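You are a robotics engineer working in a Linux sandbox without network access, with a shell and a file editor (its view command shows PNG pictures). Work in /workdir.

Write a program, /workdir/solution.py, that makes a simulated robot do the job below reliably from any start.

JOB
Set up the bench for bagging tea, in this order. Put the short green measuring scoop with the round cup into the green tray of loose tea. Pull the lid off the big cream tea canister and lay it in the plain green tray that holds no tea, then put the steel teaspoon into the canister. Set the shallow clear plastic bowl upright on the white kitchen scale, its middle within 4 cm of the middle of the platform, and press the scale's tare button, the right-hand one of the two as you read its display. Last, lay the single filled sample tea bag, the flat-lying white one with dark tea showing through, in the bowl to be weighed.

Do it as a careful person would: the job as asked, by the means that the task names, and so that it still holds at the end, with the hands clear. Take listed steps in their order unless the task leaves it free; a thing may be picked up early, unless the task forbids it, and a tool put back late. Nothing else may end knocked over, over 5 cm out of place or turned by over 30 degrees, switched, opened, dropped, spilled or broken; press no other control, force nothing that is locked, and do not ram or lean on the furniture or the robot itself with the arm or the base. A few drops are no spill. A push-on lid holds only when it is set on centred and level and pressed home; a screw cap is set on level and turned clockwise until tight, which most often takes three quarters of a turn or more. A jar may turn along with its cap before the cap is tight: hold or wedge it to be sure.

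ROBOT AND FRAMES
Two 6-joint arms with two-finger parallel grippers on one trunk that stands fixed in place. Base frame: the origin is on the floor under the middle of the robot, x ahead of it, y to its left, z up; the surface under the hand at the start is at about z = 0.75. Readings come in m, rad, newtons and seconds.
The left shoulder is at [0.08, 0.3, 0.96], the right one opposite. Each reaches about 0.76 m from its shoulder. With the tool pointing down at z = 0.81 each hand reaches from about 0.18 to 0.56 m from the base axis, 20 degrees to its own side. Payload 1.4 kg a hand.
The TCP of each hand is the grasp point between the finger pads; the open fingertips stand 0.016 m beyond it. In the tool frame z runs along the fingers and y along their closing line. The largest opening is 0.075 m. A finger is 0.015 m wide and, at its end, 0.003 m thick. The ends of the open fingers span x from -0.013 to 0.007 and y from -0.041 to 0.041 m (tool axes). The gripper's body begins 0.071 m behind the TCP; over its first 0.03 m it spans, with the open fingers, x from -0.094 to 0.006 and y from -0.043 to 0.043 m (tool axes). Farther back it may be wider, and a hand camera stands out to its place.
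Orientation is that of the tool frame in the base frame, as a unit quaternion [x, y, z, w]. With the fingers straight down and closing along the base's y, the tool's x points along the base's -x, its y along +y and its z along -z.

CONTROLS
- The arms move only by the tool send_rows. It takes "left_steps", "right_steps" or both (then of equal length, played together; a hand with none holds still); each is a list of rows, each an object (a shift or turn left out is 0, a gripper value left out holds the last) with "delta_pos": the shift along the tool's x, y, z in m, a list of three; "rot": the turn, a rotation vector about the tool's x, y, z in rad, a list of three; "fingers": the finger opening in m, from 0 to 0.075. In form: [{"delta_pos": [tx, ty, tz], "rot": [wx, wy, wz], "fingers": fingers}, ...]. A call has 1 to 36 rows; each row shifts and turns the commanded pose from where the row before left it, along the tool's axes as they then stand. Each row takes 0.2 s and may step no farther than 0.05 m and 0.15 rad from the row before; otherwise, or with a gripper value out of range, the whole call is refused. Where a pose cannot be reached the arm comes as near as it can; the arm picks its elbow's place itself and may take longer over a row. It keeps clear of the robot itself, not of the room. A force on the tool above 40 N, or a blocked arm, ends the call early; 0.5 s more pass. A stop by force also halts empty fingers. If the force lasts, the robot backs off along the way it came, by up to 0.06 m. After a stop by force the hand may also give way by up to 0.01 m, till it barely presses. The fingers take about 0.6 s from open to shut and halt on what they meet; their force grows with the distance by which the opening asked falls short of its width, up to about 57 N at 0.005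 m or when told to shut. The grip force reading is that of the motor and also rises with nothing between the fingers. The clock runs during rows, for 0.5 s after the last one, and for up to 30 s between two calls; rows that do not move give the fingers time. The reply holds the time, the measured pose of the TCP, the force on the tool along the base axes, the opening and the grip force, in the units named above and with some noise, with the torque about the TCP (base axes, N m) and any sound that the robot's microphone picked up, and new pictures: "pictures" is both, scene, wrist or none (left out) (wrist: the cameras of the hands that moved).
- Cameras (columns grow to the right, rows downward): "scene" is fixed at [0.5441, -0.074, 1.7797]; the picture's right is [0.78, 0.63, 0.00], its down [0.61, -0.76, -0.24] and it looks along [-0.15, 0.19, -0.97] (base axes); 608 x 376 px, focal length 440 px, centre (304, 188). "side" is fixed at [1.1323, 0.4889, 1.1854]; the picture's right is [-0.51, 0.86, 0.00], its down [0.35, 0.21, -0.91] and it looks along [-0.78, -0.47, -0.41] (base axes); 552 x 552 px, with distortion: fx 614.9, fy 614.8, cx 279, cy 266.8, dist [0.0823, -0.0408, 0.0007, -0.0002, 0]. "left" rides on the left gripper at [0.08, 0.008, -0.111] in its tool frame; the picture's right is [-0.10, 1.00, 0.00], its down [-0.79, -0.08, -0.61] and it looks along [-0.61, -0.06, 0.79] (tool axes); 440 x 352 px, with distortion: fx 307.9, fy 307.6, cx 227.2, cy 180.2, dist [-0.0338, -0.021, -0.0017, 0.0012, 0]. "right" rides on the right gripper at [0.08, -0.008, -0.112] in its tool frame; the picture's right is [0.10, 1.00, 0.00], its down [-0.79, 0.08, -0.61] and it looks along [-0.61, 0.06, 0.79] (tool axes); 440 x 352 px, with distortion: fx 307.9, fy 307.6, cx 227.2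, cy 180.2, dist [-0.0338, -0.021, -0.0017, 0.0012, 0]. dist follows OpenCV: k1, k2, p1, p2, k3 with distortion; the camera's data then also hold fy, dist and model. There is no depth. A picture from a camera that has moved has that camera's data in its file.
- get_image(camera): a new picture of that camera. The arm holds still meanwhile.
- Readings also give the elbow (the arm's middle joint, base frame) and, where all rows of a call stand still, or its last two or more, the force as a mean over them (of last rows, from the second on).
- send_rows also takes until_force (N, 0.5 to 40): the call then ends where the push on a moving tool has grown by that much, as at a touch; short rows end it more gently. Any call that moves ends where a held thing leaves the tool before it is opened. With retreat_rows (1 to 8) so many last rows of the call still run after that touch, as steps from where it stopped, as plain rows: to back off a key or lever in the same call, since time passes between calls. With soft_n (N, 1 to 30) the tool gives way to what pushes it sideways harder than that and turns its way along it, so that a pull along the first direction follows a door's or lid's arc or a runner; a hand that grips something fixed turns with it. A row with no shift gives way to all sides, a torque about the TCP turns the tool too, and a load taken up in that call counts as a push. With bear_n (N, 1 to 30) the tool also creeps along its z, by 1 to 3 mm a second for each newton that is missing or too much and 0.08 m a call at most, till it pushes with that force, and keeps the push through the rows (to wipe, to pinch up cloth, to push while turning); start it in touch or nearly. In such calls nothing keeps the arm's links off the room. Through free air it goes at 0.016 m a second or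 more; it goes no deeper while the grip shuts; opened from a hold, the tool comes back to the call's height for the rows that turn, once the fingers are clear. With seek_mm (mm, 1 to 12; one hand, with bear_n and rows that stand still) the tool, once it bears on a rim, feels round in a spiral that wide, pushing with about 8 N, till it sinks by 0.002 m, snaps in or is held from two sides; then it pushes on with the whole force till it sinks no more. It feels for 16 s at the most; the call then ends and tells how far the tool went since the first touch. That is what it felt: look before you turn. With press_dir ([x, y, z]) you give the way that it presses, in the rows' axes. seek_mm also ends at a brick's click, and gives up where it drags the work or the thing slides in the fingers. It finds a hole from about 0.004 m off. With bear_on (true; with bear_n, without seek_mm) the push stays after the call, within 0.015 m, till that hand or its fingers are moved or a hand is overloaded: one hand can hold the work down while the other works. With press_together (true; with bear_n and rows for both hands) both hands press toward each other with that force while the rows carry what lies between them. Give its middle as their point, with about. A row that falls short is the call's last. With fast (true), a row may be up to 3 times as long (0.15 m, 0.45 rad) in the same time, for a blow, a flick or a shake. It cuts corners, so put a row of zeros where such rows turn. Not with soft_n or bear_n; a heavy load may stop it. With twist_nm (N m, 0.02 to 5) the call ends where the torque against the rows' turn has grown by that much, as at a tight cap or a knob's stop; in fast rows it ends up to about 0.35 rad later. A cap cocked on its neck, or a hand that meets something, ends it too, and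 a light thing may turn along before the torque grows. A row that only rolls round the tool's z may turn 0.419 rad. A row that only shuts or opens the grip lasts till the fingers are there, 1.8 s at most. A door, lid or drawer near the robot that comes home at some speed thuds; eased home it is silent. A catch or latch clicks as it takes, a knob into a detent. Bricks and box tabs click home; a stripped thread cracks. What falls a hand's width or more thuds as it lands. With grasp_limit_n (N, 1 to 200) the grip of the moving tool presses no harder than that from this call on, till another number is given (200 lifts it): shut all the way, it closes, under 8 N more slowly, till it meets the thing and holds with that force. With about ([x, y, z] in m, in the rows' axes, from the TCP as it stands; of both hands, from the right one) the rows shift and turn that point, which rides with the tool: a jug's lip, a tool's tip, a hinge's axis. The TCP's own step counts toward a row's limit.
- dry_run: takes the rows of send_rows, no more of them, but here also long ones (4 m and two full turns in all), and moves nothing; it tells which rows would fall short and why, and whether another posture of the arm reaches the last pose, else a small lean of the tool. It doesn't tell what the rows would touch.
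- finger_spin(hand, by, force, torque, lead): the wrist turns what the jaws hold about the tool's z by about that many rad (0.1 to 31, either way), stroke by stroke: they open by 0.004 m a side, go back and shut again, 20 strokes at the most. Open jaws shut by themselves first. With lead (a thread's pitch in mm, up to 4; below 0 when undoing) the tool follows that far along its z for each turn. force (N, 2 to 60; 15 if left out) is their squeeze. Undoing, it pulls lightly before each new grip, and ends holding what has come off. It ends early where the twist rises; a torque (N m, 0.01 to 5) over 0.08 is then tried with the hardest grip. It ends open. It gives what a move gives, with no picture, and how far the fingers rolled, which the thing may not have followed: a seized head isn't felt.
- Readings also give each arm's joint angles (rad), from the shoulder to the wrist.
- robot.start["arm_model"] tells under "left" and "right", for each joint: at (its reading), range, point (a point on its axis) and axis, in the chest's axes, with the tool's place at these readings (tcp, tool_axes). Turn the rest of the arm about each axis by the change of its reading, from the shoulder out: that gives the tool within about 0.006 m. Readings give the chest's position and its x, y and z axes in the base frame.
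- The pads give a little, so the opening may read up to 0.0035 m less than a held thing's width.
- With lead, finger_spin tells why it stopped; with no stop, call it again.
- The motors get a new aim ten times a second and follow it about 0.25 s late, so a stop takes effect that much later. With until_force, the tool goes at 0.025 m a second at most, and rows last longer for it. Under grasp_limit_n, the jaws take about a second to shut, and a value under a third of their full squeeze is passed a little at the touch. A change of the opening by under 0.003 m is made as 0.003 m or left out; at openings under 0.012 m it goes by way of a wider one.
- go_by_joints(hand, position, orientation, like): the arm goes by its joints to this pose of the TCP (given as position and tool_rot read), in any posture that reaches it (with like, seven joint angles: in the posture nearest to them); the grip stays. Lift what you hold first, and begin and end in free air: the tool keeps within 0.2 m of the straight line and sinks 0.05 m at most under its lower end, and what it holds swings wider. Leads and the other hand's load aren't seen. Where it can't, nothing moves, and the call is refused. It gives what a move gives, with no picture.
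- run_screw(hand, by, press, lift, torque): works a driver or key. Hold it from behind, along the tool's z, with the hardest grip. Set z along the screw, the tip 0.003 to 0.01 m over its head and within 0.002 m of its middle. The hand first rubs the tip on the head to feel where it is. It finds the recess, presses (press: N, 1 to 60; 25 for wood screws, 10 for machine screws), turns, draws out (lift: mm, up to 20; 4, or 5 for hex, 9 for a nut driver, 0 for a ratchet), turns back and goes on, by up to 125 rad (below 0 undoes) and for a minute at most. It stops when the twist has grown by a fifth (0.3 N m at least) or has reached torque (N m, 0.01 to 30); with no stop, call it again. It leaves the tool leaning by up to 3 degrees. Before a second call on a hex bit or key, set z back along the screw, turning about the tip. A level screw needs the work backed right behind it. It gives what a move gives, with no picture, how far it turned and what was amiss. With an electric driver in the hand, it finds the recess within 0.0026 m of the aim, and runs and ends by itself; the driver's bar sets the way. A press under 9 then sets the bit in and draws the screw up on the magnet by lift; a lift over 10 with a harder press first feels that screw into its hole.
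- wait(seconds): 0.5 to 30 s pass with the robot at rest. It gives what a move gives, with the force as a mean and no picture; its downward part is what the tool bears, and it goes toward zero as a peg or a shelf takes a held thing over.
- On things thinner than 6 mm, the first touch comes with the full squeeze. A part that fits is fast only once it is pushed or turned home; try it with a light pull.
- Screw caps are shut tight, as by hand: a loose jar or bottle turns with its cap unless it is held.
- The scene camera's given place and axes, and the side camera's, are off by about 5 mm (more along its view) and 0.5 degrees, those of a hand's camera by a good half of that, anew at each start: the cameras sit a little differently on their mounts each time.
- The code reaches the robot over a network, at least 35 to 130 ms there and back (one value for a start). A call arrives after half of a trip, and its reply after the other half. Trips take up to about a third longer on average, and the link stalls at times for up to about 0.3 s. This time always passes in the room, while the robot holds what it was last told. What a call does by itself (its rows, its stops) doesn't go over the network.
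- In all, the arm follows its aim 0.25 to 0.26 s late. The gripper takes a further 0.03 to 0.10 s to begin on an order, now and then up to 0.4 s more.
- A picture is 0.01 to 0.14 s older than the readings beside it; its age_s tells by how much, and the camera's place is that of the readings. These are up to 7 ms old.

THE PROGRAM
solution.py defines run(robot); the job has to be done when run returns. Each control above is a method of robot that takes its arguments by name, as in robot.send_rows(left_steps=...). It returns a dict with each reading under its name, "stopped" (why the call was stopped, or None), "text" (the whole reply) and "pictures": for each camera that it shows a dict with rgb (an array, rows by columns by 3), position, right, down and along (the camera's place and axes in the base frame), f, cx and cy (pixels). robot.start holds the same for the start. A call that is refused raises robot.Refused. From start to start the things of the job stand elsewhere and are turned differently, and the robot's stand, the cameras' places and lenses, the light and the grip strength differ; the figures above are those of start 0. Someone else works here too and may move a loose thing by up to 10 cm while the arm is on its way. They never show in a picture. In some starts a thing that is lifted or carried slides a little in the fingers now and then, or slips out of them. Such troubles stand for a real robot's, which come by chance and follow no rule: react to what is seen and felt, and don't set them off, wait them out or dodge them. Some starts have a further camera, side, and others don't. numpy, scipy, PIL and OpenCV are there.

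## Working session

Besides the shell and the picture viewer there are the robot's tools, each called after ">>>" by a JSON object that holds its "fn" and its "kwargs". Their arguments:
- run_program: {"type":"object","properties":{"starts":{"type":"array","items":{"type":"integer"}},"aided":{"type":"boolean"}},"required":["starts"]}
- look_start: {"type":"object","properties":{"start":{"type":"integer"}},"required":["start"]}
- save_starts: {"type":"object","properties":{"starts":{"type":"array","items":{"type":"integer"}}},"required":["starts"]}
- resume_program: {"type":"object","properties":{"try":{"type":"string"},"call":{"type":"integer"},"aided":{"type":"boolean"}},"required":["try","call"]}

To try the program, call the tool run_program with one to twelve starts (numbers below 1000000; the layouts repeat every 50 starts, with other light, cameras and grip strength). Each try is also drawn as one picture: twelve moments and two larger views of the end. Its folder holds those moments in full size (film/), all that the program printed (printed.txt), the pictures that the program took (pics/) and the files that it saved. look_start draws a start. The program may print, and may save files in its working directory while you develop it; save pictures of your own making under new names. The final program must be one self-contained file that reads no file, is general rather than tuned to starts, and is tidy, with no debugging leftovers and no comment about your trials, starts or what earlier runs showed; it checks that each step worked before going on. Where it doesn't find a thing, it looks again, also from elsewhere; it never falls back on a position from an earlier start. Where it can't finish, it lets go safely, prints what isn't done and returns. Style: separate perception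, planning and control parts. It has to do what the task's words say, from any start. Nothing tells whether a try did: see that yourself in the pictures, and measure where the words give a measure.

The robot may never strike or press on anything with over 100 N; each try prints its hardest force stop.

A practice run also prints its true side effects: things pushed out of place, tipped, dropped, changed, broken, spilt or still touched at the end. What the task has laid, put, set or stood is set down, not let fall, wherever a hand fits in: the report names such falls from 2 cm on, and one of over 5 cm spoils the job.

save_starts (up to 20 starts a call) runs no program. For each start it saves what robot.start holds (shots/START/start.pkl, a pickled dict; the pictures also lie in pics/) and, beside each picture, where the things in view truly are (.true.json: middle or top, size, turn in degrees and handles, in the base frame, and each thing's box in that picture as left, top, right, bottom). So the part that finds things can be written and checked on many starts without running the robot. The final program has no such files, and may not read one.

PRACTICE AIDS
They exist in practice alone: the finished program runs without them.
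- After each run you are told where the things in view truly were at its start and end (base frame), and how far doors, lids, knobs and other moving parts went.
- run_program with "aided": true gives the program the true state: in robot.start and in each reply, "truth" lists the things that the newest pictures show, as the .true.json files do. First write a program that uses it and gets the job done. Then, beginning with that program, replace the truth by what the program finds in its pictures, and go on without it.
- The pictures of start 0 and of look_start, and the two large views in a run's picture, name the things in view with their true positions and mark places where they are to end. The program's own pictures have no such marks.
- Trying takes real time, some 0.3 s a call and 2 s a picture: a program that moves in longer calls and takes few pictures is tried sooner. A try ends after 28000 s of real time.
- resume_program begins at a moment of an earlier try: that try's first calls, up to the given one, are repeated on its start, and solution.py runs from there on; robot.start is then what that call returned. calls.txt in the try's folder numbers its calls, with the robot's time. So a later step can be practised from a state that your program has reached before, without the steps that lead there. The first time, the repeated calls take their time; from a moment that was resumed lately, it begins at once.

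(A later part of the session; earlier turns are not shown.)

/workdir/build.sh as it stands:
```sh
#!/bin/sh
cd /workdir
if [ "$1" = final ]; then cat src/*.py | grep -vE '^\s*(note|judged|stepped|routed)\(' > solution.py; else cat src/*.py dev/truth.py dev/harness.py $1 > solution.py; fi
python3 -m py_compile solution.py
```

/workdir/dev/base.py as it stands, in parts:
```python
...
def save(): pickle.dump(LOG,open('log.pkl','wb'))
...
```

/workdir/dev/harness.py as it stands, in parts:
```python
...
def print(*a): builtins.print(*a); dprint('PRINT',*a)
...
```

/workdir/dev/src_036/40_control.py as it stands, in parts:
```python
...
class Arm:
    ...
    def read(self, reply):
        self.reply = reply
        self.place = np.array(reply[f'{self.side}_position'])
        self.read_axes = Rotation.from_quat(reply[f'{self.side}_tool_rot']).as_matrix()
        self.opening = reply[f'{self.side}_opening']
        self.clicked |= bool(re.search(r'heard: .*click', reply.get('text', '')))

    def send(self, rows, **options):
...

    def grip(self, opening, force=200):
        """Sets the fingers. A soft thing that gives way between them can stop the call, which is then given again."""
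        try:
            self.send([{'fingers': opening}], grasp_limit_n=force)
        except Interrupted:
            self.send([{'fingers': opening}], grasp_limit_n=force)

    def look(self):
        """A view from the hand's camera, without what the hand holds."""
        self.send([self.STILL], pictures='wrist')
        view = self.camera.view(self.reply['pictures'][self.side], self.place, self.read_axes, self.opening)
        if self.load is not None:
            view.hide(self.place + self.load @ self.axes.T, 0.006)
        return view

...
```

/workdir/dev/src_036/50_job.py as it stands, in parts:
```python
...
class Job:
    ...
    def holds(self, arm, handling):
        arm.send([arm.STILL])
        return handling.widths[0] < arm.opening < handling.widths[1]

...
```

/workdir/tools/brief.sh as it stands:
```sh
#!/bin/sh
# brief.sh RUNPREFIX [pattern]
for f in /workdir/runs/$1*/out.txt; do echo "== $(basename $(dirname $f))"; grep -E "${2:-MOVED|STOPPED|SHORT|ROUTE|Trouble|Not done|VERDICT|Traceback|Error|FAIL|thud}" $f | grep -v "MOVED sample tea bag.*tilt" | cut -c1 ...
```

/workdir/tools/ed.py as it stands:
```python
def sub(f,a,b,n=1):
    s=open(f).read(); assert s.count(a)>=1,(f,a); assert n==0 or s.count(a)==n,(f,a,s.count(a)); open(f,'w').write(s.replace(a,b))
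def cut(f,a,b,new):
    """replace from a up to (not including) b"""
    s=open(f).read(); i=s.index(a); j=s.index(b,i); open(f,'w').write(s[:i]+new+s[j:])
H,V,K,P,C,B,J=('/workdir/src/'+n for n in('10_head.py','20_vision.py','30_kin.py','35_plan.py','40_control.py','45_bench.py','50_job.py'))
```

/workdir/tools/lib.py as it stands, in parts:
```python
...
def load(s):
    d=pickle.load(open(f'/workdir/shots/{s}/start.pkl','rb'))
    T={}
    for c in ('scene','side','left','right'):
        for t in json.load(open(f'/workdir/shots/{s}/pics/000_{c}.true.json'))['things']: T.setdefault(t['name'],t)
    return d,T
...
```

>>> {"fn": "run_program", "kwargs": {"starts": [134,135,136,137,138,139,150,151,152,155,162,163]}}

```text
start 134: the program ran to its end; ended at 347 s after 303 calls; force stops 0; side effects: none; picture: runs/041_start134/film.png
truly, at the start (base frame, m): measuring scoop middle [0.635, 0.228, 0.767], turned -123.0 degrees; tea tray middle [0.652, 0.07, 0.78], turned -88.0 degrees; stock canister middle [0.417, 0.211, 0.8], turned 2.0 degrees; spare tray top [0.641, 0.236, 0.754], turned -87.0 degrees; teaspoon middle [0.4, -0.1, 0.757], turned 0.0 degrees; weighing bowl middle [0.42, 0.05, 0.769], turned -90.0 degrees; scale platform top [0.579, -0.114, 0.782], turned -90.0 degrees; tare button middle [0.489, -0.101, 0.772], slid to -0.0 (shut 0.0, open 0.002); sample tea bag middle [0.39, -0.25, 0.757], turned -90.0 degrees; lid middle [0.417, 0.211, 0.858], turned 2.0 degrees; empty tea bag middle [0.517, -0.258, 0.754]; empty tea bag middle [0.527, -0.256, 0.758]; empty tea bag middle [0.526, -0.252, 0.756]; empty tea bag middle [0.534, -0.262, 0.756]; filled tea bag middle [0.553, 0.373, 0.825], turned -89.0 degrees; empty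 tea bag middle [0.537, -0.266, 0.757]
truly, at the end (base frame, m): measuring scoop middle [0.585, 0.068, 0.783], turned -161.0 degrees; tea tray middle [0.652, 0.07, 0.78], turned -89.0 degrees; stock canister middle [0.417, 0.211, 0.8], turned 2.0 degrees; spare tray top [0.641, 0.237, 0.754], turned -87.0 degrees; teaspoon middle [0.419, 0.189, 0.812], turned 89.0 degrees; weighing bowl middle [0.595, -0.093, 0.801], turned -171.0 degrees; scale platform top [0.579, -0.114, 0.782], turned -90.0 degrees; tare button middle [0.489, -0.101, 0.772], slid to -0.0 (shut 0.0, open 0.002); sample tea bag middle [0.597, -0.096, 0.794]; empty tea bag middle [0.517, -0.258, 0.754]; empty tea bag middle [0.527, -0.256, 0.758]; empty tea bag middle [0.526, -0.252, 0.756]; empty tea bag middle [0.537, -0.266, 0.757]; filled tea bag middle [0.56, 0.45, 0.825], turned -89.0 degrees; filled tea bag middle [0.567, 0.524, 0.826], turned -89.0 degrees; pink basket middle [0.597, -0.262, 0.786], turned -91.0 degrees
truly, parts that move: tare button slides from 0 (shut) to 2 (open) mm: -0 at the start, -0 to 1.5 on the way, -0 at the end; power button slides from 0 (shut) to 2 (open) mm: -0 at the start, -0 to -0 on the way, -0 at the end
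Trouble: the right arm was stopped: stopped in row 1 (right hand): the held thing left the tool; the commanded pose is now the measured one.
The bench is set up.

start 135: the program ran to its end; ended at 314 s after 272 calls; force stops 0; side effects: none; picture: runs/041_start135/film.png
truly, at the start (base frame, m): measuring scoop middle [0.685, 0.278, 0.767], turned -123.0 degrees; tea tray middle [0.702, 0.12, 0.78], turned -88.0 degrees; stock canister middle [0.455, 0.269, 0.8], turned 106.0 degrees; spare tray top [0.691, 0.286, 0.754], turned -87.0 degrees; teaspoon middle [0.45, -0.05, 0.757], turned 0.0 degrees; weighing bowl middle [0.47, 0.1, 0.769], turned -90.0 degrees; scale platform top [0.629, -0.064, 0.782], turned -90.0 degrees; tare button middle [0.539, -0.051, 0.772], slid to -0.0 (shut 0.0, open 0.002); sample tea bag middle [0.44, -0.2, 0.757], turned -90.0 degrees; lid middle [0.455, 0.269, 0.858], turned 106.0 degrees; empty tea bag middle [0.567, -0.208, 0.754]; empty tea bag middle [0.576, -0.213, 0.755]; empty tea bag middle [0.577, -0.206, 0.758]; empty tea bag middle [0.576, -0.202, 0.756]; empty tea bag middle [0.587, -0.216, 0.757]; filled tea bag middle [0.603, 0.423, 0.825], turned -89.0 degrees
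truly, at the end (base frame, m): measuring scoop middle [0.63, 0.123, 0.778], turned -179.0 degrees; tea tray middle [0.702, 0.12, 0.78], turned -89.0 degrees; stock canister middle [0.454, 0.269, 0.8], turned 106.0 degrees; spare tray top [0.691, 0.286, 0.754], turned -87.0 degrees; teaspoon middle [0.461, 0.247, 0.812], turned 92.0 degrees; weighing bowl middle [0.646, -0.046, 0.801], turned -128.0 degrees; scale platform top [0.629, -0.064, 0.782], turned -90.0 degrees; tare button middle [0.539, -0.051, 0.772], slid to -0.0 (shut 0.0, open 0.002); sample tea bag middle [0.648, -0.046, 0.794]; empty tea bag middle [0.567, -0.208, 0.752]; empty tea bag middle [0.576, -0.213, 0.755]; empty tea bag middle [0.577, -0.206, 0.758]; empty tea bag middle [0.576, -0.202, 0.756]; empty tea bag middle [0.587, -0.216, 0.757]; filled tea bag middle [0.61, 0.5, 0.825], turned -89.0 degrees; filled tea bag middle [0.603, 0.423, 0.825], turned -89.0 degrees
truly, parts that move: tare button slides from 0 (shut) to 2 (open) mm: -0 at the start, -0 to 1.5 on the way, -0 at the end; power button slides from 0 (shut) to 2 (open) mm: -0 at the start, -0 to -0 on the way, -0 at the end
The bench is set up.

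start 136: the program ran to its end; ended at 296 s after 251 calls; force stops 0; side effects: none; picture: runs/041_start136/film.png
truly, at the start (base frame, m): measuring scoop middle [0.585, 0.178, 0.767], turned -123.0 degrees; tea tray middle [0.602, 0.02, 0.78], turned -88.0 degrees; stock canister middle [0.353, 0.178, 0.8], turned -87.0 degrees; spare tray top [0.591, 0.186, 0.754], turned -87.0 degrees; teaspoon middle [0.351, -0.179, 0.757], turned 83.0 degrees; weighing bowl middle [0.37, 0.0, 0.769], turned -90.0 degrees; scale platform top [0.529, -0.164, 0.782], turned -90.0 degrees; tare button middle [0.439, -0.151, 0.772], slid to -0.0 (shut 0.0, open 0.002); sample tea bag middle [0.34, -0.3, 0.757], turned -90.0 degrees; lid middle [0.353, 0.178, 0.858], turned -87.0 degrees; filled tea bag middle [0.503, 0.323, 0.825], turned -89.0 degrees; empty tea bag middle [0.467, -0.308, 0.754]; empty tea bag middle [0.477, -0.306, 0.758]; empty tea bag middle [0.476, -0.302, 0.756]; filled tea bag middle [0.523, 0.324, 0.825], turned -90.0 degrees; empty tea bag middle [0.484, -0.312, 0.756]
truly, at the end (base frame, m): measuring scoop middle [0.536, 0.014, 0.782], turned -154.0 degrees; tea tray middle [0.602, 0.02, 0.78], turned -89.0 degrees; stock canister middle [0.352, 0.178, 0.8], turned -88.0 degrees; spare tray top [0.591, 0.186, 0.754], turned -87.0 degrees; teaspoon middle [0.367, 0.185, 0.81], turned -170.0 degrees; weighing bowl middle [0.541, -0.148, 0.801], turned -166.0 degrees; scale platform top [0.529, -0.164, 0.782], turned -90.0 degrees; tare button middle [0.439, -0.151, 0.772], slid to -0.0 (shut 0.0, open 0.002); sample tea bag middle [0.544, -0.148, 0.794]; empty tea bag middle [0.477, -0.306, 0.758]; empty tea bag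 middle [0.476, -0.302, 0.756]; empty tea bag middle [0.487, -0.316, 0.757]; power button middle [0.445, -0.131, 0.772], slid to -0.0 (shut 0.0, open 0.002); pink basket middle [0.547, -0.312, 0.786], turned -91.0 degrees; filled tea bag middle [0.517, 0.474, 0.826], turned -89.0 degrees; empty tea bag middle [0.566, -0.315, 0.797]
truly, parts that move: tare button slides from 0 (shut) to 2 (open) mm: -0 at the start, -0 to 1.5 on the way, -0 at the end; power button slides from 0 (shut) to 2 (open) mm: -0 at the start, -0 to -0 on the way, -0 at the end
The bench is set up.

start 137: the program ran to its end; ended at 318 s after 258 calls; force stops 0; side effects: none; picture: runs/041_start137/film.png
truly, at the start (base frame, m): measuring scoop middle [0.635, 0.278, 0.767], turned -123.0 degrees; tea tray middle [0.652, 0.12, 0.78], turned -88.0 degrees; stock canister middle [0.396, 0.26, 0.8], turned -171.0 degrees; spare tray top [0.641, 0.286, 0.754], turned -87.0 degrees; teaspoon middle [0.4, -0.05, 0.757], turned 0.0 degrees; weighing bowl middle [0.42, 0.1, 0.769], turned -90.0 degrees; scale platform top [0.579, -0.064, 0.782], turned -90.0 degrees; tare button middle [0.489, -0.051, 0.772], slid to -0.0 (shut 0.0, open 0.002); sample tea bag middle [0.39, -0.2, 0.757], turned -90.0 degrees; lid middle [0.396, 0.26, 0.858], turned -171.0 degrees; empty tea bag middle [0.517, -0.208, 0.754]; empty tea bag middle [0.527, -0.206, 0.758]; empty tea bag middle [0.526, -0.202, 0.756]; empty tea bag middle [0.537, -0.216, 0.757]; pink basket middle [0.597, -0.212, 0.786], turned -91.0 degrees; empty tea bag middle [0.616, -0.215, 0.797]
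truly, at the end (base frame, m): measuring scoop middle [0.594, 0.111, 0.782], turned -145.0 degrees; tea tray middle [0.652, 0.12, 0.78], turned -89.0 degrees; stock canister middle [0.396, 0.26, 0.8], turned -172.0 degrees; spare tray top [0.641, 0.285, 0.754], turned -87.0 degrees; teaspoon middle [0.395, 0.235, 0.813], turned 86.0 degrees; weighing bowl middle [0.585, -0.049, 0.801], turned -118.0 degrees; scale platform top [0.579, -0.064, 0.782], turned -90.0 degrees; tare button middle [0.489, -0.051, 0.772], slid to -0.0 (shut 0.0, open 0.002); sample tea bag middle [0.588, -0.051, 0.794]; empty tea bag middle [0.517, -0.208, 0.752]; empty tea bag middle [0.527, -0.206, 0.758]; empty tea bag middle [0.526, -0.202, 0.756]; empty tea bag middle [0.537, -0.216, 0.757]; filled tea bag middle [0.56, 0.5, 0.825], turned -89.0 degrees; filled tea bag middle [0.553, 0.423, 0.825], turned -89.0 degrees; filled tea bag middle [0.567, 0.574, 0.826], turned -89.0 degrees
truly, parts that move: tare button slides from 0 (shut) to 2 (open) mm: -0 at the start, -0 to 1.5 on the way, -0 at the end; power button slides from 0 (shut) to 2 (open) mm: -0 at the start, -0 to -0 on the way, -0 at the end
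The bench is set up.

start 138: the program ran to its end; ended at 305 s after 259 calls; force stops 0; side effects: none; picture: runs/041_start138/film.png
truly, at the start (base frame, m): measuring scoop middle [0.585, 0.178, 0.767], turned -123.0 degrees; tea tray middle [0.602, 0.02, 0.78], turned -88.0 degrees; stock canister middle [0.359, 0.167, 0.8], turned -167.0 degrees; spare tray top [0.591, 0.186, 0.754], turned -87.0 degrees; teaspoon middle [0.318, -0.176, 0.757], turned -101.0 degrees; weighing bowl middle [0.37, 0.0, 0.769], turned -90.0 degrees; scale platform top [0.529, -0.164, 0.782], turned -90.0 degrees; tare button middle [0.439, -0.151, 0.772], slid to -0.0 (shut 0.0, open 0.002); sample tea bag middle [0.34, -0.3, 0.757], turned -90.0 degrees; filled tea bag middle [0.503, 0.323, 0.825], turned -89.0 degrees; lid middle [0.359, 0.167, 0.858], turned -167.0 degrees; empty tea bag middle [0.467, -0.308, 0.754]; empty tea bag middle [0.477, -0.306, 0.758]; filled tea bag middle [0.523, 0.324, 0.825], turned -90.0 degrees; empty tea bag middle [0.476, -0.302, 0.756]; empty tea bag middle [0.484, -0.312, 0.756]
truly, at the end (base frame, m): measuring scoop middle [0.555, 0.017, 0.771], turned -142.0 degrees; tea tray middle [0.601, 0.021, 0.78], turned -89.0 degrees; stock canister middle [0.36, 0.167, 0.8], turned -167.0 degrees; spare tray top [0.591, 0.186, 0.754], turned -87.0 degrees; teaspoon middle [0.382, 0.166, 0.812], turned -178.0 degrees; weighing bowl middle [0.548, -0.153, 0.801], turned -159.0 degrees; scale platform top [0.529, -0.164, 0.782], turned -90.0 degrees; tare button middle [0.439, -0.151, 0.772], slid to -0.0 (shut 0.0, open 0.002); sample tea bag middle [0.554, -0.154, 0.794]; empty tea bag middle [0.467, -0.308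, 0.754]; empty tea bag middle [0.477, -0.306, 0.758]; empty tea bag middle [0.476, -0.302, 0.756]; empty tea bag middle [0.487, -0.316, 0.757]; filled tea bag middle [0.517, 0.474, 0.826], turned -89.0 degrees; power button middle [0.445, -0.131, 0.772], slid to -0.0 (shut 0.0, open 0.002); filled tea bag middle [0.51, 0.4, 0.825], turned -89.0 degrees
truly, parts that move: tare button slides from 0 (shut) to 2 (open) mm: -0 at the start, -0 to 1.5 on the way, -0 at the end; power button slides from 0 (shut) to 2 (open) mm: -0 at the start, -0 to -0 on the way, -0 at the end
The bench is set up.

start 139: the program ran to its end; ended at 304 s after 259 calls; force stops 0; side effects: none; picture: runs/041_start139/film.png
truly, at the start (base frame, m): measuring scoop middle [0.635, 0.228, 0.767], turned -123.0 degrees; tea tray middle [0.652, 0.07, 0.78], turned -88.0 degrees; stock canister middle [0.4, 0.224, 0.8], turned 172.0 degrees; spare tray top [0.641, 0.236, 0.754], turned -87.0 degrees; teaspoon middle [0.4, -0.1, 0.757], turned 0.0 degrees; weighing bowl middle [0.42, 0.05, 0.769], turned -90.0 degrees; scale platform top [0.579, -0.114, 0.782], turned -90.0 degrees; tare button middle [0.489, -0.101, 0.772], slid to -0.0 (shut 0.0, open 0.002); sample tea bag middle [0.39, -0.25, 0.757], turned -90.0 degrees; lid middle [0.4, 0.224, 0.858], turned 172.0 degrees; empty tea bag middle [0.517, -0.258, 0.754]; empty tea bag middle [0.527, -0.256, 0.758]; empty tea bag middle [0.526, -0.252, 0.756]; filled tea bag middle [0.553, 0.373, 0.825], turned -89.0 degrees; empty tea bag middle [0.534, -0.262, 0.756]; empty tea bag middle [0.537, -0.266, 0.757]
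truly, at the end (base frame, m): measuring scoop middle [0.585, 0.066, 0.782], turned -154.0 degrees; tea tray middle [0.652, 0.07, 0.78], turned -89.0 degrees; stock canister middle [0.399, 0.224, 0.8], turned 171.0 degrees; spare tray top [0.641, 0.235, 0.754], turned -87.0 degrees; teaspoon middle [0.397, 0.209, 0.809], turned 75.0 degrees; weighing bowl middle [0.591, -0.092, 0.801], turned -152.0 degrees; scale platform top [0.579, -0.114, 0.782], turned -90.0 degrees; tare button middle [0.489, -0.101, 0.772], slid to -0.0 (shut 0.0, open 0.002); sample tea bag middle [0.595, -0.09, 0.794]; empty tea bag middle [0.517, -0.258, 0.754]; empty tea bag middle [0.527, -0.256, 0.758]; empty tea bag middle [0.526, -0.252, 0.756]; empty tea bag middle [0.534, -0.262, 0.756]; empty tea bag middle [0.537, -0.266, 0.757]; filled tea bag middle [0.56, 0.45, 0.825], turned -89.0 degrees; filled tea bag middle [0.567, 0.524, 0.826], turned -89.0 degrees
truly, parts that move: tare button slides from 0 (shut) to 2 (open) mm: -0 at the start, -0 to 1.5 on the way, -0 at the end; power button slides from 0 (shut) to 2 (open) mm: -0 at the start, -0 to -0 on the way, -0 at the end
The bench is set up.

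start 150: the program ran to its end; ended at 320 s after 265 calls; force stops 0; side effects: none; picture: runs/041_start150/film.png
truly, at the start (base frame, m): measuring scoop middle [0.635, 0.278, 0.767], turned -123.0 degrees; tea tray middle [0.652, 0.12, 0.78], turned -88.0 degrees; stock canister middle [0.402, 0.269, 0.8], turned 165.0 degrees; spare tray top [0.641, 0.286, 0.754], turned -87.0 degrees; teaspoon middle [0.367, -0.069, 0.757], turned 89.0 degrees; weighing bowl middle [0.42, 0.1, 0.769], turned -90.0 degrees; scale platform top [0.579, -0.064, 0.782], turned -90.0 degrees; tare button middle [0.489, -0.051, 0.772], slid to -0.0 (shut 0.0, open 0.002); sample tea bag middle [0.39, -0.2, 0.757], turned -90.0 degrees; lid middle [0.402, 0.269, 0.858], turned 165.0 degrees; empty tea bag middle [0.517, -0.208, 0.754]; empty tea bag middle [0.527, -0.206, 0.758]; empty tea bag middle [0.526, -0.202, 0.756]; empty tea bag middle [0.537, -0.216, 0.757]; empty tea bag middle [0.534, -0.212, 0.756]; pink basket middle [0.597, -0.212, 0.786], turned -91.0 degrees
truly, at the end (base frame, m): measuring scoop middle [0.583, 0.117, 0.781], turned -154.0 degrees; tea tray middle [0.652, 0.12, 0.78], turned -89.0 degrees; stock canister middle [0.402, 0.276, 0.8], turned 158.0 degrees; spare tray top [0.641, 0.283, 0.754], turned -87.0 degrees; teaspoon middle [0.422, 0.287, 0.812], turned -147.0 degrees; weighing bowl middle [0.588, -0.054, 0.801], turned -112.0 degrees; scale platform top [0.579, -0.064, 0.782], turned -90.0 degrees; tare button middle [0.489, -0.051, 0.772], slid to -0.0 (shut 0.0, open 0.002); sample tea bag middle [0.592, -0.052, 0.794]; empty tea bag middle [0.517, -0.208, 0.754]; empty tea bag middle [0.527, -0.206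, 0.758]; empty tea bag middle [0.526, -0.202, 0.756]; empty tea bag middle [0.534, -0.212, 0.756]; empty tea bag middle [0.537, -0.216, 0.757]; filled tea bag middle [0.56, 0.5, 0.825], turned -89.0 degrees; filled tea bag middle [0.553, 0.423, 0.825], turned -89.0 degrees
truly, parts that move: tare button slides from 0 (shut) to 2 (open) mm: -0 at the start, -0 to 1.5 on the way, -0 at the end; power button slides from 0 (shut) to 2 (open) mm: -0 at the start, -0 to -0 on the way, -0 at the end
The bench is set up.

start 151: the program ran to its end; ended at 346 s after 280 calls; force stops 0; side effects: none; picture: runs/041_start151/film.png
truly, at the start (base frame, m): measuring scoop middle [0.685, 0.278, 0.767], turned -123.0 degrees; tea tray middle [0.702, 0.12, 0.78], turned -88.0 degrees; stock canister middle [0.47, 0.27, 0.8], turned -90.0 degrees; spare tray top [0.691, 0.286, 0.754], turned -87.0 degrees; teaspoon middle [0.427, -0.067, 0.757], turned 74.0 degrees; weighing bowl middle [0.47, 0.1, 0.769], turned -90.0 degrees; scale platform top [0.629, -0.064, 0.782], turned -90.0 degrees; tare button middle [0.539, -0.051, 0.772], slid to -0.0 (shut 0.0, open 0.002); sample tea bag middle [0.44, -0.2, 0.757], turned -90.0 degrees; lid middle [0.47, 0.27, 0.858], turned -90.0 degrees; empty tea bag middle [0.567, -0.208, 0.754]; empty tea bag middle [0.576, -0.213, 0.755]; empty tea bag middle [0.577, -0.206, 0.758]; empty tea bag middle [0.576, -0.202, 0.756]; empty tea bag middle [0.587, -0.216, 0.757]; filled tea bag middle [0.603, 0.423, 0.825], turned -89.0 degrees
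truly, at the end (base frame, m): measuring scoop middle [0.633, 0.111, 0.782], turned 179.0 degrees; tea tray middle [0.702, 0.12, 0.78], turned -88.0 degrees; stock canister middle [0.469, 0.27, 0.8], turned -90.0 degrees; spare tray top [0.691, 0.287, 0.754], turned -87.0 degrees; teaspoon middle [0.491, 0.267, 0.813], turned -177.0 degrees; weighing bowl middle [0.641, -0.044, 0.801], turned -120.0 degrees; scale platform top [0.629, -0.064, 0.782], turned -90.0 degrees; tare button middle [0.539, -0.051, 0.772], slid to -0.0 (shut 0.0, open 0.002); sample tea bag middle [0.643, -0.042, 0.794]; empty tea bag middle [0.567, -0.209, 0.75]; empty tea bag middle [0.576, -0.213, 0.755]; empty tea bag middle [0.577, -0.206, 0.758]; empty tea bag middle [0.576, -0.202, 0.756]; empty tea bag middle [0.587, -0.216, 0.757]; filled tea bag middle [0.61, 0.5, 0.825], turned -89.0 degrees; filled tea bag middle [0.603, 0.423, 0.825], turned -89.0 degrees
truly, parts that move: tare button slides from 0 (shut) to 2 (open) mm: -0 at the start, -0 to 1.5 on the way, -0 at the end; power button slides from 0 (shut) to 2 (open) mm: -0 at the start, -0 to -0 on the way, -0 at the end
The bench is set up.

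start 152: the program ran to its end; ended at 321 s after 267 calls; force stops 0; side effects: sample tea bag was let fall 3 cm into its place; picture: runs/041_start152/film.png
truly, at the start (base frame, m): measuring scoop middle [0.685, 0.228, 0.767], turned -123.0 degrees; tea tray middle [0.702, 0.07, 0.78], turned -88.0 degrees; stock canister middle [0.444, 0.212, 0.8], turned -80.0 degrees; spare tray top [0.691, 0.236, 0.754], turned -87.0 degrees; teaspoon middle [0.45, -0.1, 0.757], turned 0.0 degrees; weighing bowl middle [0.47, 0.05, 0.769], turned -90.0 degrees; scale platform top [0.629, -0.114, 0.782], turned -90.0 degrees; tare button middle [0.539, -0.101, 0.772], slid to -0.0 (shut 0.0, open 0.002); sample tea bag middle [0.44, -0.25, 0.757], turned -90.0 degrees; lid middle [0.444, 0.212, 0.858], turned -80.0 degrees; empty tea bag middle [0.567, -0.258, 0.754]; empty tea bag middle [0.577, -0.256, 0.758]; empty tea bag middle [0.576, -0.252, 0.756]; empty tea bag middle [0.587, -0.266, 0.757]; filled tea bag middle [0.603, 0.373, 0.825], turned -89.0 degrees; filled tea bag middle [0.623, 0.374, 0.825], turned -90.0 degrees
truly, at the end (base frame, m): measuring scoop middle [0.637, 0.073, 0.785], turned -158.0 degrees; tea tray middle [0.702, 0.07, 0.78], turned -89.0 degrees; stock canister middle [0.444, 0.213, 0.8], turned -79.0 degrees; spare tray top [0.69, 0.242, 0.754], turned -88.0 degrees; teaspoon middle [0.44, 0.206, 0.807], turned 59.0 degrees; weighing bowl middle [0.635, -0.087, 0.801], turned -112.0 degrees; scale platform top [0.629, -0.114, 0.782], turned -90.0 degrees; tare button middle [0.539, -0.101, 0.772], slid to -0.0 (shut 0.0, open 0.002); sample tea bag middle [0.631, -0.081, 0.793]; empty tea bag middle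 [0.567, -0.258, 0.752]; empty tea bag middle [0.577, -0.256, 0.758]; empty tea bag middle [0.576, -0.252, 0.756]; empty tea bag middle [0.587, -0.266, 0.757]; filled tea bag middle [0.61, 0.45, 0.825], turned -89.0 degrees; power button middle [0.545, -0.081, 0.772], slid to -0.0 (shut 0.0, open 0.002); filled tea bag middle [0.617, 0.524, 0.826], turned -89.0 degrees
truly, parts that move: tare button slides from 0 (shut) to 2 (open) mm: -0 at the start, -0 to 1.5 on the way, -0 at the end; power button slides from 0 (shut) to 2 (open) mm: -0 at the start, -0 to -0 on the way, -0 at the end
The bench is set up.

start 155: the program ran to its end; ended at 305 s after 264 calls; force stops 0; side effects: none; picture: runs/041_start155/film.png
truly, at the start (base frame, m): measuring scoop middle [0.685, 0.178, 0.767], turned -123.0 degrees; tea tray middle [0.702, 0.02, 0.78], turned -88.0 degrees; stock canister middle [0.468, 0.158, 0.8], turned -179.0 degrees; spare tray top [0.691, 0.186, 0.754], turned -87.0 degrees; teaspoon middle [0.437, -0.16, 0.757], turned 63.0 degrees; weighing bowl middle [0.47, 0.0, 0.769], turned -90.0 degrees; scale platform top [0.629, -0.164, 0.782], turned -90.0 degrees; sample tea bag middle [0.44, -0.3, 0.757], turned -90.0 degrees; lid middle [0.468, 0.158, 0.858], turned -179.0 degrees; empty tea bag middle [0.567, -0.308, 0.754]; empty tea bag middle [0.576, -0.302, 0.756]; empty tea bag middle [0.577, -0.306, 0.758]; filled tea bag middle [0.603, 0.323, 0.825], turned -89.0 degrees; empty tea bag middle [0.587, -0.316, 0.757]; filled tea bag middle [0.623, 0.324, 0.825], turned -90.0 degrees; filled tea bag middle [0.61, 0.4, 0.825], turned -89.0 degrees
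truly, at the end (base frame, m): measuring scoop middle [0.628, 0.022, 0.786], turned -172.0 degrees; tea tray middle [0.702, 0.02, 0.78], turned -89.0 degrees; stock canister middle [0.468, 0.158, 0.8], turned -180.0 degrees; spare tray top [0.692, 0.186, 0.754], turned -87.0 degrees; teaspoon middle [0.449, 0.139, 0.817], turned 44.0 degrees; weighing bowl middle [0.639, -0.145, 0.801], turned -103.0 degrees; scale platform top [0.629, -0.164, 0.782], turned -90.0 degrees; tare button middle [0.539, -0.151, 0.772], slid to -0.0 (shut 0.0, open 0.002); sample tea bag middle [0.646, -0.141, 0.795]; empty tea bag middle [0.567, -0.308, 0.754]; empty tea bag middle [0.577, -0.306, 0.758]; empty tea bag middle [0.576, -0.302, 0.756]; empty tea bag middle [0.587, -0.316, 0.757]; power button middle [0.545, -0.131, 0.772], slid to -0.0 (shut 0.0, open 0.002); pink basket middle [0.647, -0.312, 0.786], turned -91.0 degrees; filled tea bag middle [0.617, 0.474, 0.826], turned -89.0 degrees
truly, parts that move: tare button slides from 0 (shut) to 2 (open) mm: -0 at the start, -0 to 1.5 on the way, -0 at the end; power button slides from 0 (shut) to 2 (open) mm: -0 at the start, -0 to -0 on the way, -0 at the end
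The bench is set up.

start 162: the program ran to its end; ended at 337 s after 274 calls; force stops 0; side effects: none; picture: runs/041_start162/film.png
truly, at the start (base frame, m): measuring scoop middle [0.685, 0.228, 0.767], turned -123.0 degrees; tea tray middle [0.702, 0.07, 0.78], turned -88.0 degrees; stock canister middle [0.441, 0.214, 0.8], turned -169.0 degrees; spare tray top [0.691, 0.236, 0.754], turned -87.0 degrees; teaspoon middle [0.45, -0.1, 0.757], turned 0.0 degrees; weighing bowl middle [0.47, 0.05, 0.769], turned -90.0 degrees; scale platform top [0.629, -0.114, 0.782], turned -90.0 degrees; tare button middle [0.539, -0.101, 0.772], slid to -0.0 (shut 0.0, open 0.002); sample tea bag middle [0.44, -0.25, 0.757], turned -90.0 degrees; lid middle [0.441, 0.214, 0.858], turned -169.0 degrees; empty tea bag middle [0.567, -0.258, 0.754]; empty tea bag middle [0.577, -0.256, 0.758]; empty tea bag middle [0.576, -0.252, 0.756]; empty tea bag middle [0.584, -0.262, 0.756]; empty tea bag middle [0.587, -0.266, 0.757]; filled tea bag middle [0.603, 0.373, 0.825], turned -89.0 degrees
truly, at the end (base frame, m): measuring scoop middle [0.631, 0.075, 0.786], turned 173.0 degrees; tea tray middle [0.702, 0.07, 0.78], turned -89.0 degrees; stock canister middle [0.44, 0.216, 0.8], turned -169.0 degrees; spare tray top [0.691, 0.24, 0.754], turned -88.0 degrees; teaspoon middle [0.438, 0.204, 0.807], turned 59.0 degrees; weighing bowl middle [0.64, -0.098, 0.801], turned -109.0 degrees; scale platform top [0.629, -0.114, 0.782], turned -90.0 degrees; tare button middle [0.539, -0.101, 0.772], slid to -0.0 (shut 0.0, open 0.002); sample tea bag middle [0.644, -0.101, 0.794]; empty tea bag middle [0.567, -0.258, 0.754]; empty tea bag middle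 [0.577, -0.256, 0.758]; empty tea bag middle [0.576, -0.252, 0.756]; empty tea bag middle [0.584, -0.262, 0.756]; empty tea bag middle [0.587, -0.266, 0.757]; filled tea bag middle [0.61, 0.45, 0.825], turned -89.0 degrees; power button middle [0.545, -0.081, 0.772], slid to -0.0 (shut 0.0, open 0.002)
truly, parts that move: tare button slides from 0 (shut) to 2 (open) mm: -0 at the start, -0 to 1.5 on the way, -0 at the end; power button slides from 0 (shut) to 2 (open) mm: -0 at the start, -0 to -0 on the way, -0 at the end
The bench is set up.

start 163: the program ran to its end; ended at 321 s after 274 calls; force stops 0; side effects: none; picture: runs/041_start163/film.png
truly, at the start (base frame, m): measuring scoop middle [0.685, 0.228, 0.767], turned -123.0 degrees; tea tray middle [0.702, 0.07, 0.78], turned -88.0 degrees; stock canister middle [0.446, 0.235, 0.8], turned -89.0 degrees; spare tray top [0.691, 0.236, 0.754], turned -87.0 degrees; teaspoon middle [0.454, -0.121, 0.757], turned 94.0 degrees; weighing bowl middle [0.47, 0.05, 0.769], turned -90.0 degrees; scale platform top [0.629, -0.114, 0.782], turned -90.0 degrees; tare button middle [0.539, -0.101, 0.772], slid to -0.0 (shut 0.0, open 0.002); sample tea bag middle [0.44, -0.25, 0.757], turned -90.0 degrees; lid middle [0.446, 0.235, 0.858], turned -89.0 degrees; empty tea bag middle [0.567, -0.258, 0.754]; empty tea bag middle [0.576, -0.263, 0.755]; empty tea bag middle [0.577, -0.256, 0.758]; empty tea bag middle [0.576, -0.252, 0.756]; empty tea bag middle [0.584, -0.262, 0.756]; empty tea bag middle [0.587, -0.266, 0.757]
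truly, at the end (base frame, m): measuring scoop middle [0.627, 0.068, 0.783], turned -172.0 degrees; tea tray middle [0.702, 0.07, 0.78], turned -88.0 degrees; stock canister middle [0.445, 0.235, 0.8], turned -89.0 degrees; spare tray top [0.691, 0.236, 0.754], turned -87.0 degrees; teaspoon middle [0.458, 0.245, 0.811], turned -118.0 degrees; weighing bowl middle [0.646, -0.099, 0.801], turned -105.0 degrees; scale platform top [0.629, -0.114, 0.782], turned -90.0 degrees; tare button middle [0.539, -0.101, 0.772], slid to -0.0 (shut 0.0, open 0.002); sample tea bag middle [0.652, -0.099, 0.794]; empty tea bag middle [0.575, -0.258, 0.754]; empty tea bag middle [0.583, -0.262, 0.755]; empty tea bag middle [0.584, -0.256, 0.758]; empty tea bag middle [0.583, -0.252, 0.756]; empty tea bag middle [0.591, -0.262, 0.756]; empty tea bag middle [0.594, -0.266, 0.757]; power button middle [0.545, -0.081, 0.772], slid to -0.0 (shut 0.0, open 0.002)
truly, parts that move: tare button slides from 0 (shut) to 2 (open) mm: -0 at the start, -0 to 1.5 on the way, -0 at the end; power button slides from 0 (shut) to 2 (open) mm: -0 at the start, -0 to -0 on the way, -0 at the end
The bench is set up.
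```

```bash
cd /workdir && tools/brief.sh 041; echo; grep -nE "Trouble|STOPPED|bag" runs/041_start134/out.txt | grep -v "like#\| S " | cut -c1-170;  echo; grep -nE -A1 "Trouble|STOPPED|bag" runs/041_start152/out.txt | grep -v "like#\| S " | cut -c1-170
```

```text
== 041_start134
[242|279s] STOPPED stopped in row 1 (right hand): the held thing left the tool; the commanded pose is now the measured one
[242|279s] PRINT Trouble: the right arm was stopped: stopped in row 1 (right hand): the held thing left the tool; the commanded pose is now the measured one.
== 041_start135
== 041_start136
== 041_start137
== 041_start138
[226|266s] STOPPED stopped in row 3 (right hand): the held thing left the tool; the commanded pose is now the measured one
== 041_start139
[224|261s] STOPPED stopped in row 4 (right hand): the held thing left the tool; the commanded pose is now the measured one
== 041_start150
== 041_start151
[14|25s]    conf#4 l scoop q0.23 FAIL [693 285 754] yaw-121 tw [ 0.  0. -0.]
== 041_start152
== 041_start155
== 041_start162
== 041_start163

87:[222|260s]    see#37 r bag q1.20 [ 386 -247  752] yaw-0 tw [-0.  0.  0.]
88:[222|260s] hold bag right [ 362 -246  768] pit25 lat5 roll10 rm0.50
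89:[228|267s]    conf#38 r bag q0.95 [ 388 -245  757] yaw0 tw [-0.  -0.2 -0.1]
91:[240|277s]   at bag err [ 0 -1  2] deg [ 0.2 -1.   0.3] lead [-2  0 -6] f [-4.9  0.4  8.7] open 74.6 0.1 
92:[241|278s]   shut bag err [ 1 -1  2] deg [ 0.2 -1.1  0.3] lead [-3  0 -6] f [-4.2 -0.5  8.3] open 38.2 2.7 
93:[242|279s] STOPPED stopped in row 1 (right hand): the held thing left the tool; the commanded pose is now the measured one
94:[242|279s] PRINT Trouble: the right arm was stopped: stopped in row 1 (right hand): the held thing left the tool; the commanded pose is now the measured one.
98:[253|292s]    see#41 r bag q1.02 [ 383 -245  751] yaw0 tw [0.  0.1 0.1]
99:[253|292s] hold bag right [ 359 -245  767] pit25 lat5 roll10 rm0.49
100:[259|299s]    conf#42 r bag q0.79 [ 387 -243  753] yaw1 tw [-0.   0.2  0. ]
102:[270|308s]   at bag err [1 0 6] deg [ 0.2 -0.4  0.3] lead [-2  1 -5] f [-3.5  0.   8.8] open 74.4 0.0 
103:[271|309s]   shut bag err [1 1 6] deg [ 0.2 -0.4  0.2] lead [-2  0 -6] f [-1.9 -0.9  7.1] open 37.9 1.9 
104:[274|312s]   lifted bag err [0 0 0] deg [0. 0. 0.] lead [3 1 4] f [ 1.7  0.1 -2.5] open 37.7 0.0 
105:[274|312s] release bag right [568 -92 807] pit23 lat10 roll22 rm0.60
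106:[278|317s]   over bag err [ 2  0 56] deg [ 0.5 -0.6  0.1] lead [-2  0 -6] f [-0.3 -0.2  1.4] open 37.7 0.4 
108:[285|322s]   down bag err [0 0 3] deg [0.  0.3 0.3] lead [-1  0 -6] f [-0.2 -0.8  1.3] open 37.7 0.3 
109:[292|333s]   left bag err [ 3  0 63] deg [-0.2 -0.3 -0. ] lead [ 2  2 13] f [-2.  -0.2 -1.4] open 74.4 0.0 
111:[296|337s]    JUDGE bag 0.715 413

10-[8|15s]    see#2 l tea tray q1.04 [705  79 747] yaw3 tw [-0.6 -2.1  1.2]
--
89:[221|269s]    see#37 r bag q1.20 [ 438 -249  749] yaw2 tw [ 0.2 -0.1  0.1]
90:[221|269s] hold bag right [ 413 -250  764] pit30 lat3 roll6 rm0.76
91:[225|273s]    conf#38 r bag q0.98 [ 439 -251  745] yaw3 tw [ 0.1  0.  -0. ]
92-[235|282s]     steps z/press/f 14/0/2 10/0/2 7/0/3 3/1/2 2/4/5 2/8/10 2/11/12
93:[235|282s]   at bag err [6 2 3] deg [ 0.3 -1.2 -0.2] lead [-9 -1 -5] f [2.  0.  0.3] open 75.0 0.0 
94:[236|283s]   shut bag err [7 3 3] deg [ 0.7 -1.6 -0. ] lead [-10  -2  -5] f [1.1 0.1 1.7] open 38.1 0.9 
95:[239|286s]   lifted bag err [0 0 0] deg [0. 0. 0.] lead [2 0 5] f [ 1.  -0.2 -1.5] open 38.1 0.6 
96:[239|286s] release bag right [611 -91 804] pit39 lat16 roll18 rm0.55
97:[243|291s]   over bag err [ 2  0 59] deg [ 0.6 -0.5  0.6] lead [-2  0 -9] f [5.9 3.1 1.6] open 38.0 0.3 
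98-[250|297s]     steps z/press/f 13/0/2 9/0/1 7/2/2
99:[250|297s]   down bag err [0 0 4] deg [-0.1 -0.4 -0.3] lead [ -4   0 -10] f [ 1.6 -0.8  1.9] open 38.0 0.0 
100:[257|305s]   left bag err [ 1 -2 61] deg [-0.1 -0.4 -0.5] lead [ 1  3 13] f [ 8.7  4.1 -1.5] open 74.9 0.0 
101-[260|310s]    see#41 r bowl q1.06 [637 -83 780] yaw0 tw [-0.2  0.  -0.2]
102:[260|310s]    JUDGE bag 0.666 413
```

```bash
cd /workdir && cat > /tmp/v.py <<'E'
import pickle,sys,numpy as np
from PIL import Image
ims=[]
for r in sys.argv[1:]:
    L=pickle.load(open(f'runs/{r}/log.pkl','rb'))
    e=[l for l in L if l['tag']=='bag over'][-1]
    ims.append(e['pic']['rgb'])
Image.fromarray(np.concatenate(ims,1)).save('/tmp/bagover.png')
E
python3 /tmp/v.py 041_start152 041_start162 041_start163; ls dev; sed -n 248,258p runs/041_start152/calls.txt
```

```text
base.py
body_b.pkl
e1.py
e2.py
e3.py
e4.py
e5.py
final_038.py
harness.py
inj_bowl.py
inj_drop.py
inj_slip.py
p1.py
p2.py
src_010
src_014
src_018
src_022
src_025
src_026
src_028
src_036
truth.py
x_spoon.py
248 295.5 s send_rows
249 296.3 s send_rows
250 297.2 s send_rows
251 298.0 s send_rows
252 299.1 s send_rows
253 299.9 s send_rows
254 300.9 s send_rows
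255 301.9 s send_rows
256 303.6 s send_rows
257 305.2 s send_rows
258 306.3 s send_rows
```

View /tmp/bagover.png

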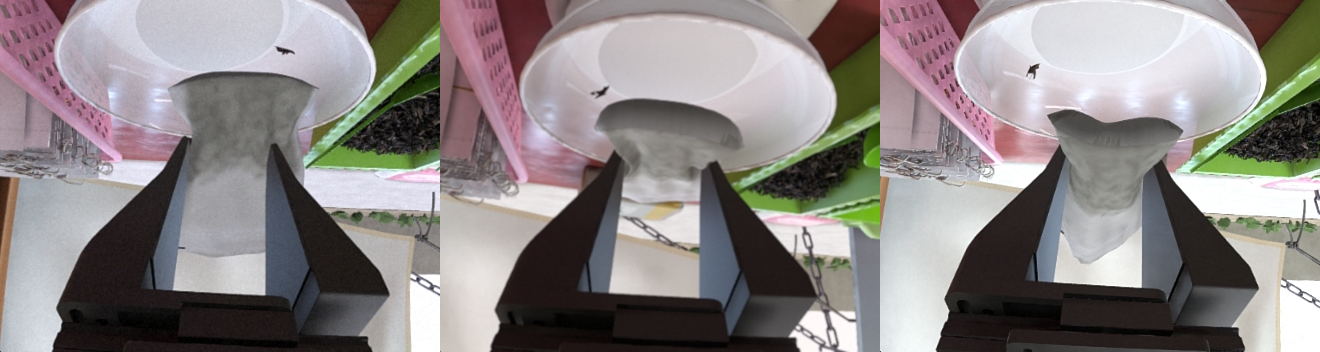

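```bash
cd /workdir && cat > solution.py <<'E'
import numpy as np
from PIL import Image
from scipy.spatial.transform import Rotation
def run(robot):
    ims=[]
    def show(tag):
        r=robot.get_image(camera='right'); ims.append(r['pictures']['right']['rgb'])
        t=[x for x in r['truth'] if x['name']=='sample tea bag']
        print(tag,[(np.round(np.array(x['centre'])*1000).astype(int).tolist(),np.round(np.array(x.get('foot_top_z',[0,0]))*1000).tolist()) for x in t],np.round(np.array(r['right_position'])*1000) if 'right_position' in r else '')
    show('down')
    for w in (0.0454,0.0528,0.0602,0.0676,0.075):
        r=robot.send_rows(right_steps=[{'fingers':w}]); show('w%.0f'%(w*1000))
    R=Rotation.from_quat(r['right_tool_rot']).as_matrix()
    for i in range(2):
        robot.send_rows(right_steps=[{'delta_pos':(np.array([0,0,0.008])@R).tolist()}]*3); show('up')
    Image.fromarray(np.concatenate([np.concatenate(ims[:4],1),np.concatenate(ims[4:8],1)],0)).resize((1320,528)).save('seq.png')
E
```

```text
(no output)
```

>>> {"fn": "resume_program", "kwargs": {"try": "041_start152", "call": 250, "aided": true}}

```text
start 152: the program ran to its end; ended at 306 s after 15 calls; force stops 0; side effects: none; picture: runs/042_start152/film.png
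truly, at the start (base frame, m): measuring scoop middle [0.685, 0.228, 0.767], turned -123.0 degrees; tea tray middle [0.702, 0.07, 0.78], turned -88.0 degrees; stock canister middle [0.444, 0.212, 0.8], turned -80.0 degrees; spare tray top [0.691, 0.236, 0.754], turned -87.0 degrees; teaspoon middle [0.45, -0.1, 0.757], turned 0.0 degrees; weighing bowl middle [0.47, 0.05, 0.769], turned -90.0 degrees; scale platform top [0.629, -0.114, 0.782], turned -90.0 degrees; tare button middle [0.539, -0.101, 0.772], slid to -0.0 (shut 0.0, open 0.002); sample tea bag middle [0.44, -0.25, 0.757], turned -90.0 degrees; lid middle [0.444, 0.212, 0.858], turned -80.0 degrees; empty tea bag middle [0.567, -0.258, 0.754]; empty tea bag middle [0.577, -0.256, 0.758]; empty tea bag middle [0.576, -0.252, 0.756]; empty tea bag middle [0.587, -0.266, 0.757]; filled tea bag middle [0.603, 0.373, 0.825], turned -89.0 degrees; filled tea bag middle [0.623, 0.374, 0.825], turned -90.0 degrees
truly, at the end (base frame, m): measuring scoop middle [0.637, 0.073, 0.785], turned -158.0 degrees; tea tray middle [0.702, 0.07, 0.78], turned -89.0 degrees; stock canister middle [0.444, 0.213, 0.8], turned -79.0 degrees; spare tray top [0.69, 0.242, 0.754], turned -88.0 degrees; teaspoon middle [0.44, 0.206, 0.807], turned 59.0 degrees; weighing bowl middle [0.635, -0.086, 0.801], turned -109.0 degrees; scale platform top [0.629, -0.114, 0.782], turned -90.0 degrees; tare button middle [0.539, -0.101, 0.772], slid to -0.0 (shut 0.0, open 0.002); sample tea bag middle [0.645, -0.087, 0.796]; kitchen scale middle [0.606, -0.108, 0.766], turned -105.0 degrees; power button middle [0.545, -0.081, 0.772], slid to -0.0 (shut 0.0, open 0.002); empty tea bag middle [0.576, -0.252, 0.756]; empty tea bag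 middle [0.577, -0.256, 0.758]; pink basket middle [0.647, -0.262, 0.786], turned -91.0 degrees; empty tea bag middle [0.666, -0.265, 0.797]; empty tea bag middle [0.567, -0.258, 0.752]
truly, parts that move: tare button slides from 0 (shut) to 2 (open) mm: -0 at the start, -0 to 1.5 on the way, -0 at the end; power button slides from 0 (shut) to 2 (open) mm: -0 at the start, -0 to -0 on the way, -0 at the end
down [([647, -92, 807], [0, 0])] 
w45 [([648, -93, 804], [0, 0])] 
w53 [([647, -91, 803], [0, 0])] 
w60 [([646, -88, 800], [0, 0])] 
w68 [([645, -85, 801], [0, 0])] 
w75 [([645, -82, 801], [0, 0])] 
up [([645, -87, 797], [0, 0])] 
up [([645, -87, 796], [0, 0])]
```

```bash
cd /workdir && python3 - <<'E'
exec(open('/workdir/tools/ed.py').read())
sub(C,'''    def grip(self, opening, force=200):
        """Sets the fingers. A soft thing that gives way between them can stop the call, which is then given again."""
        try:
            self.send([{'fingers': opening}], grasp_limit_n=force)
        except Interrupted:
            self.send([{'fingers': opening}], grasp_limit_n=force)
''','''    def stay(self, row=STILL, **options):
        """Keeps the hand in its place for a row.

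        A soft thing that gives way between the fingers can stop the call, which is then given again.
        """
        try:
            self.send([row], **options)
        except Interrupted:
            self.send([row], **options)

    def grip(self, opening, force=200):
        self.stay({'fingers': opening}, grasp_limit_n=force)
''')
sub(C,"self.send([self.STILL], pictures='wrist')","self.stay(pictures='wrist')")
sub(J,"arm.send([arm.STILL])","arm.stay()")
E
grep -n STILL src/*.py dev/*.py; ./build.sh && echo ok
```

```text
src/40_control.py:20:    STILL = {'delta_pos': [0.0, 0.0, 0.0]}
src/40_control.py:138:    def stay(self, row=STILL, **options):
dev/final_038.py:1130:    STILL = {'delta_pos': [0.0, 0.0, 0.0]}
dev/final_038.py:1253:        self.send([self.STILL], pictures='wrist')
dev/final_038.py:1493:        arm.send([arm.STILL])
dev/inj_drop.py:12:        try: arm.grip(min(arm.opening+0.03,OPEN) if target!='bowl' else OPEN); arm.send([arm.STILL]*4); arm.grip(handling.shut)
dev/inj_slip.py:9:        arm.grip(min(o+0.03,OPEN) if target!='bowl' else OPEN); arm.send([arm.STILL]*3); arm.shift(0.025*UP); arm.grip(handling.shut)
ok
```

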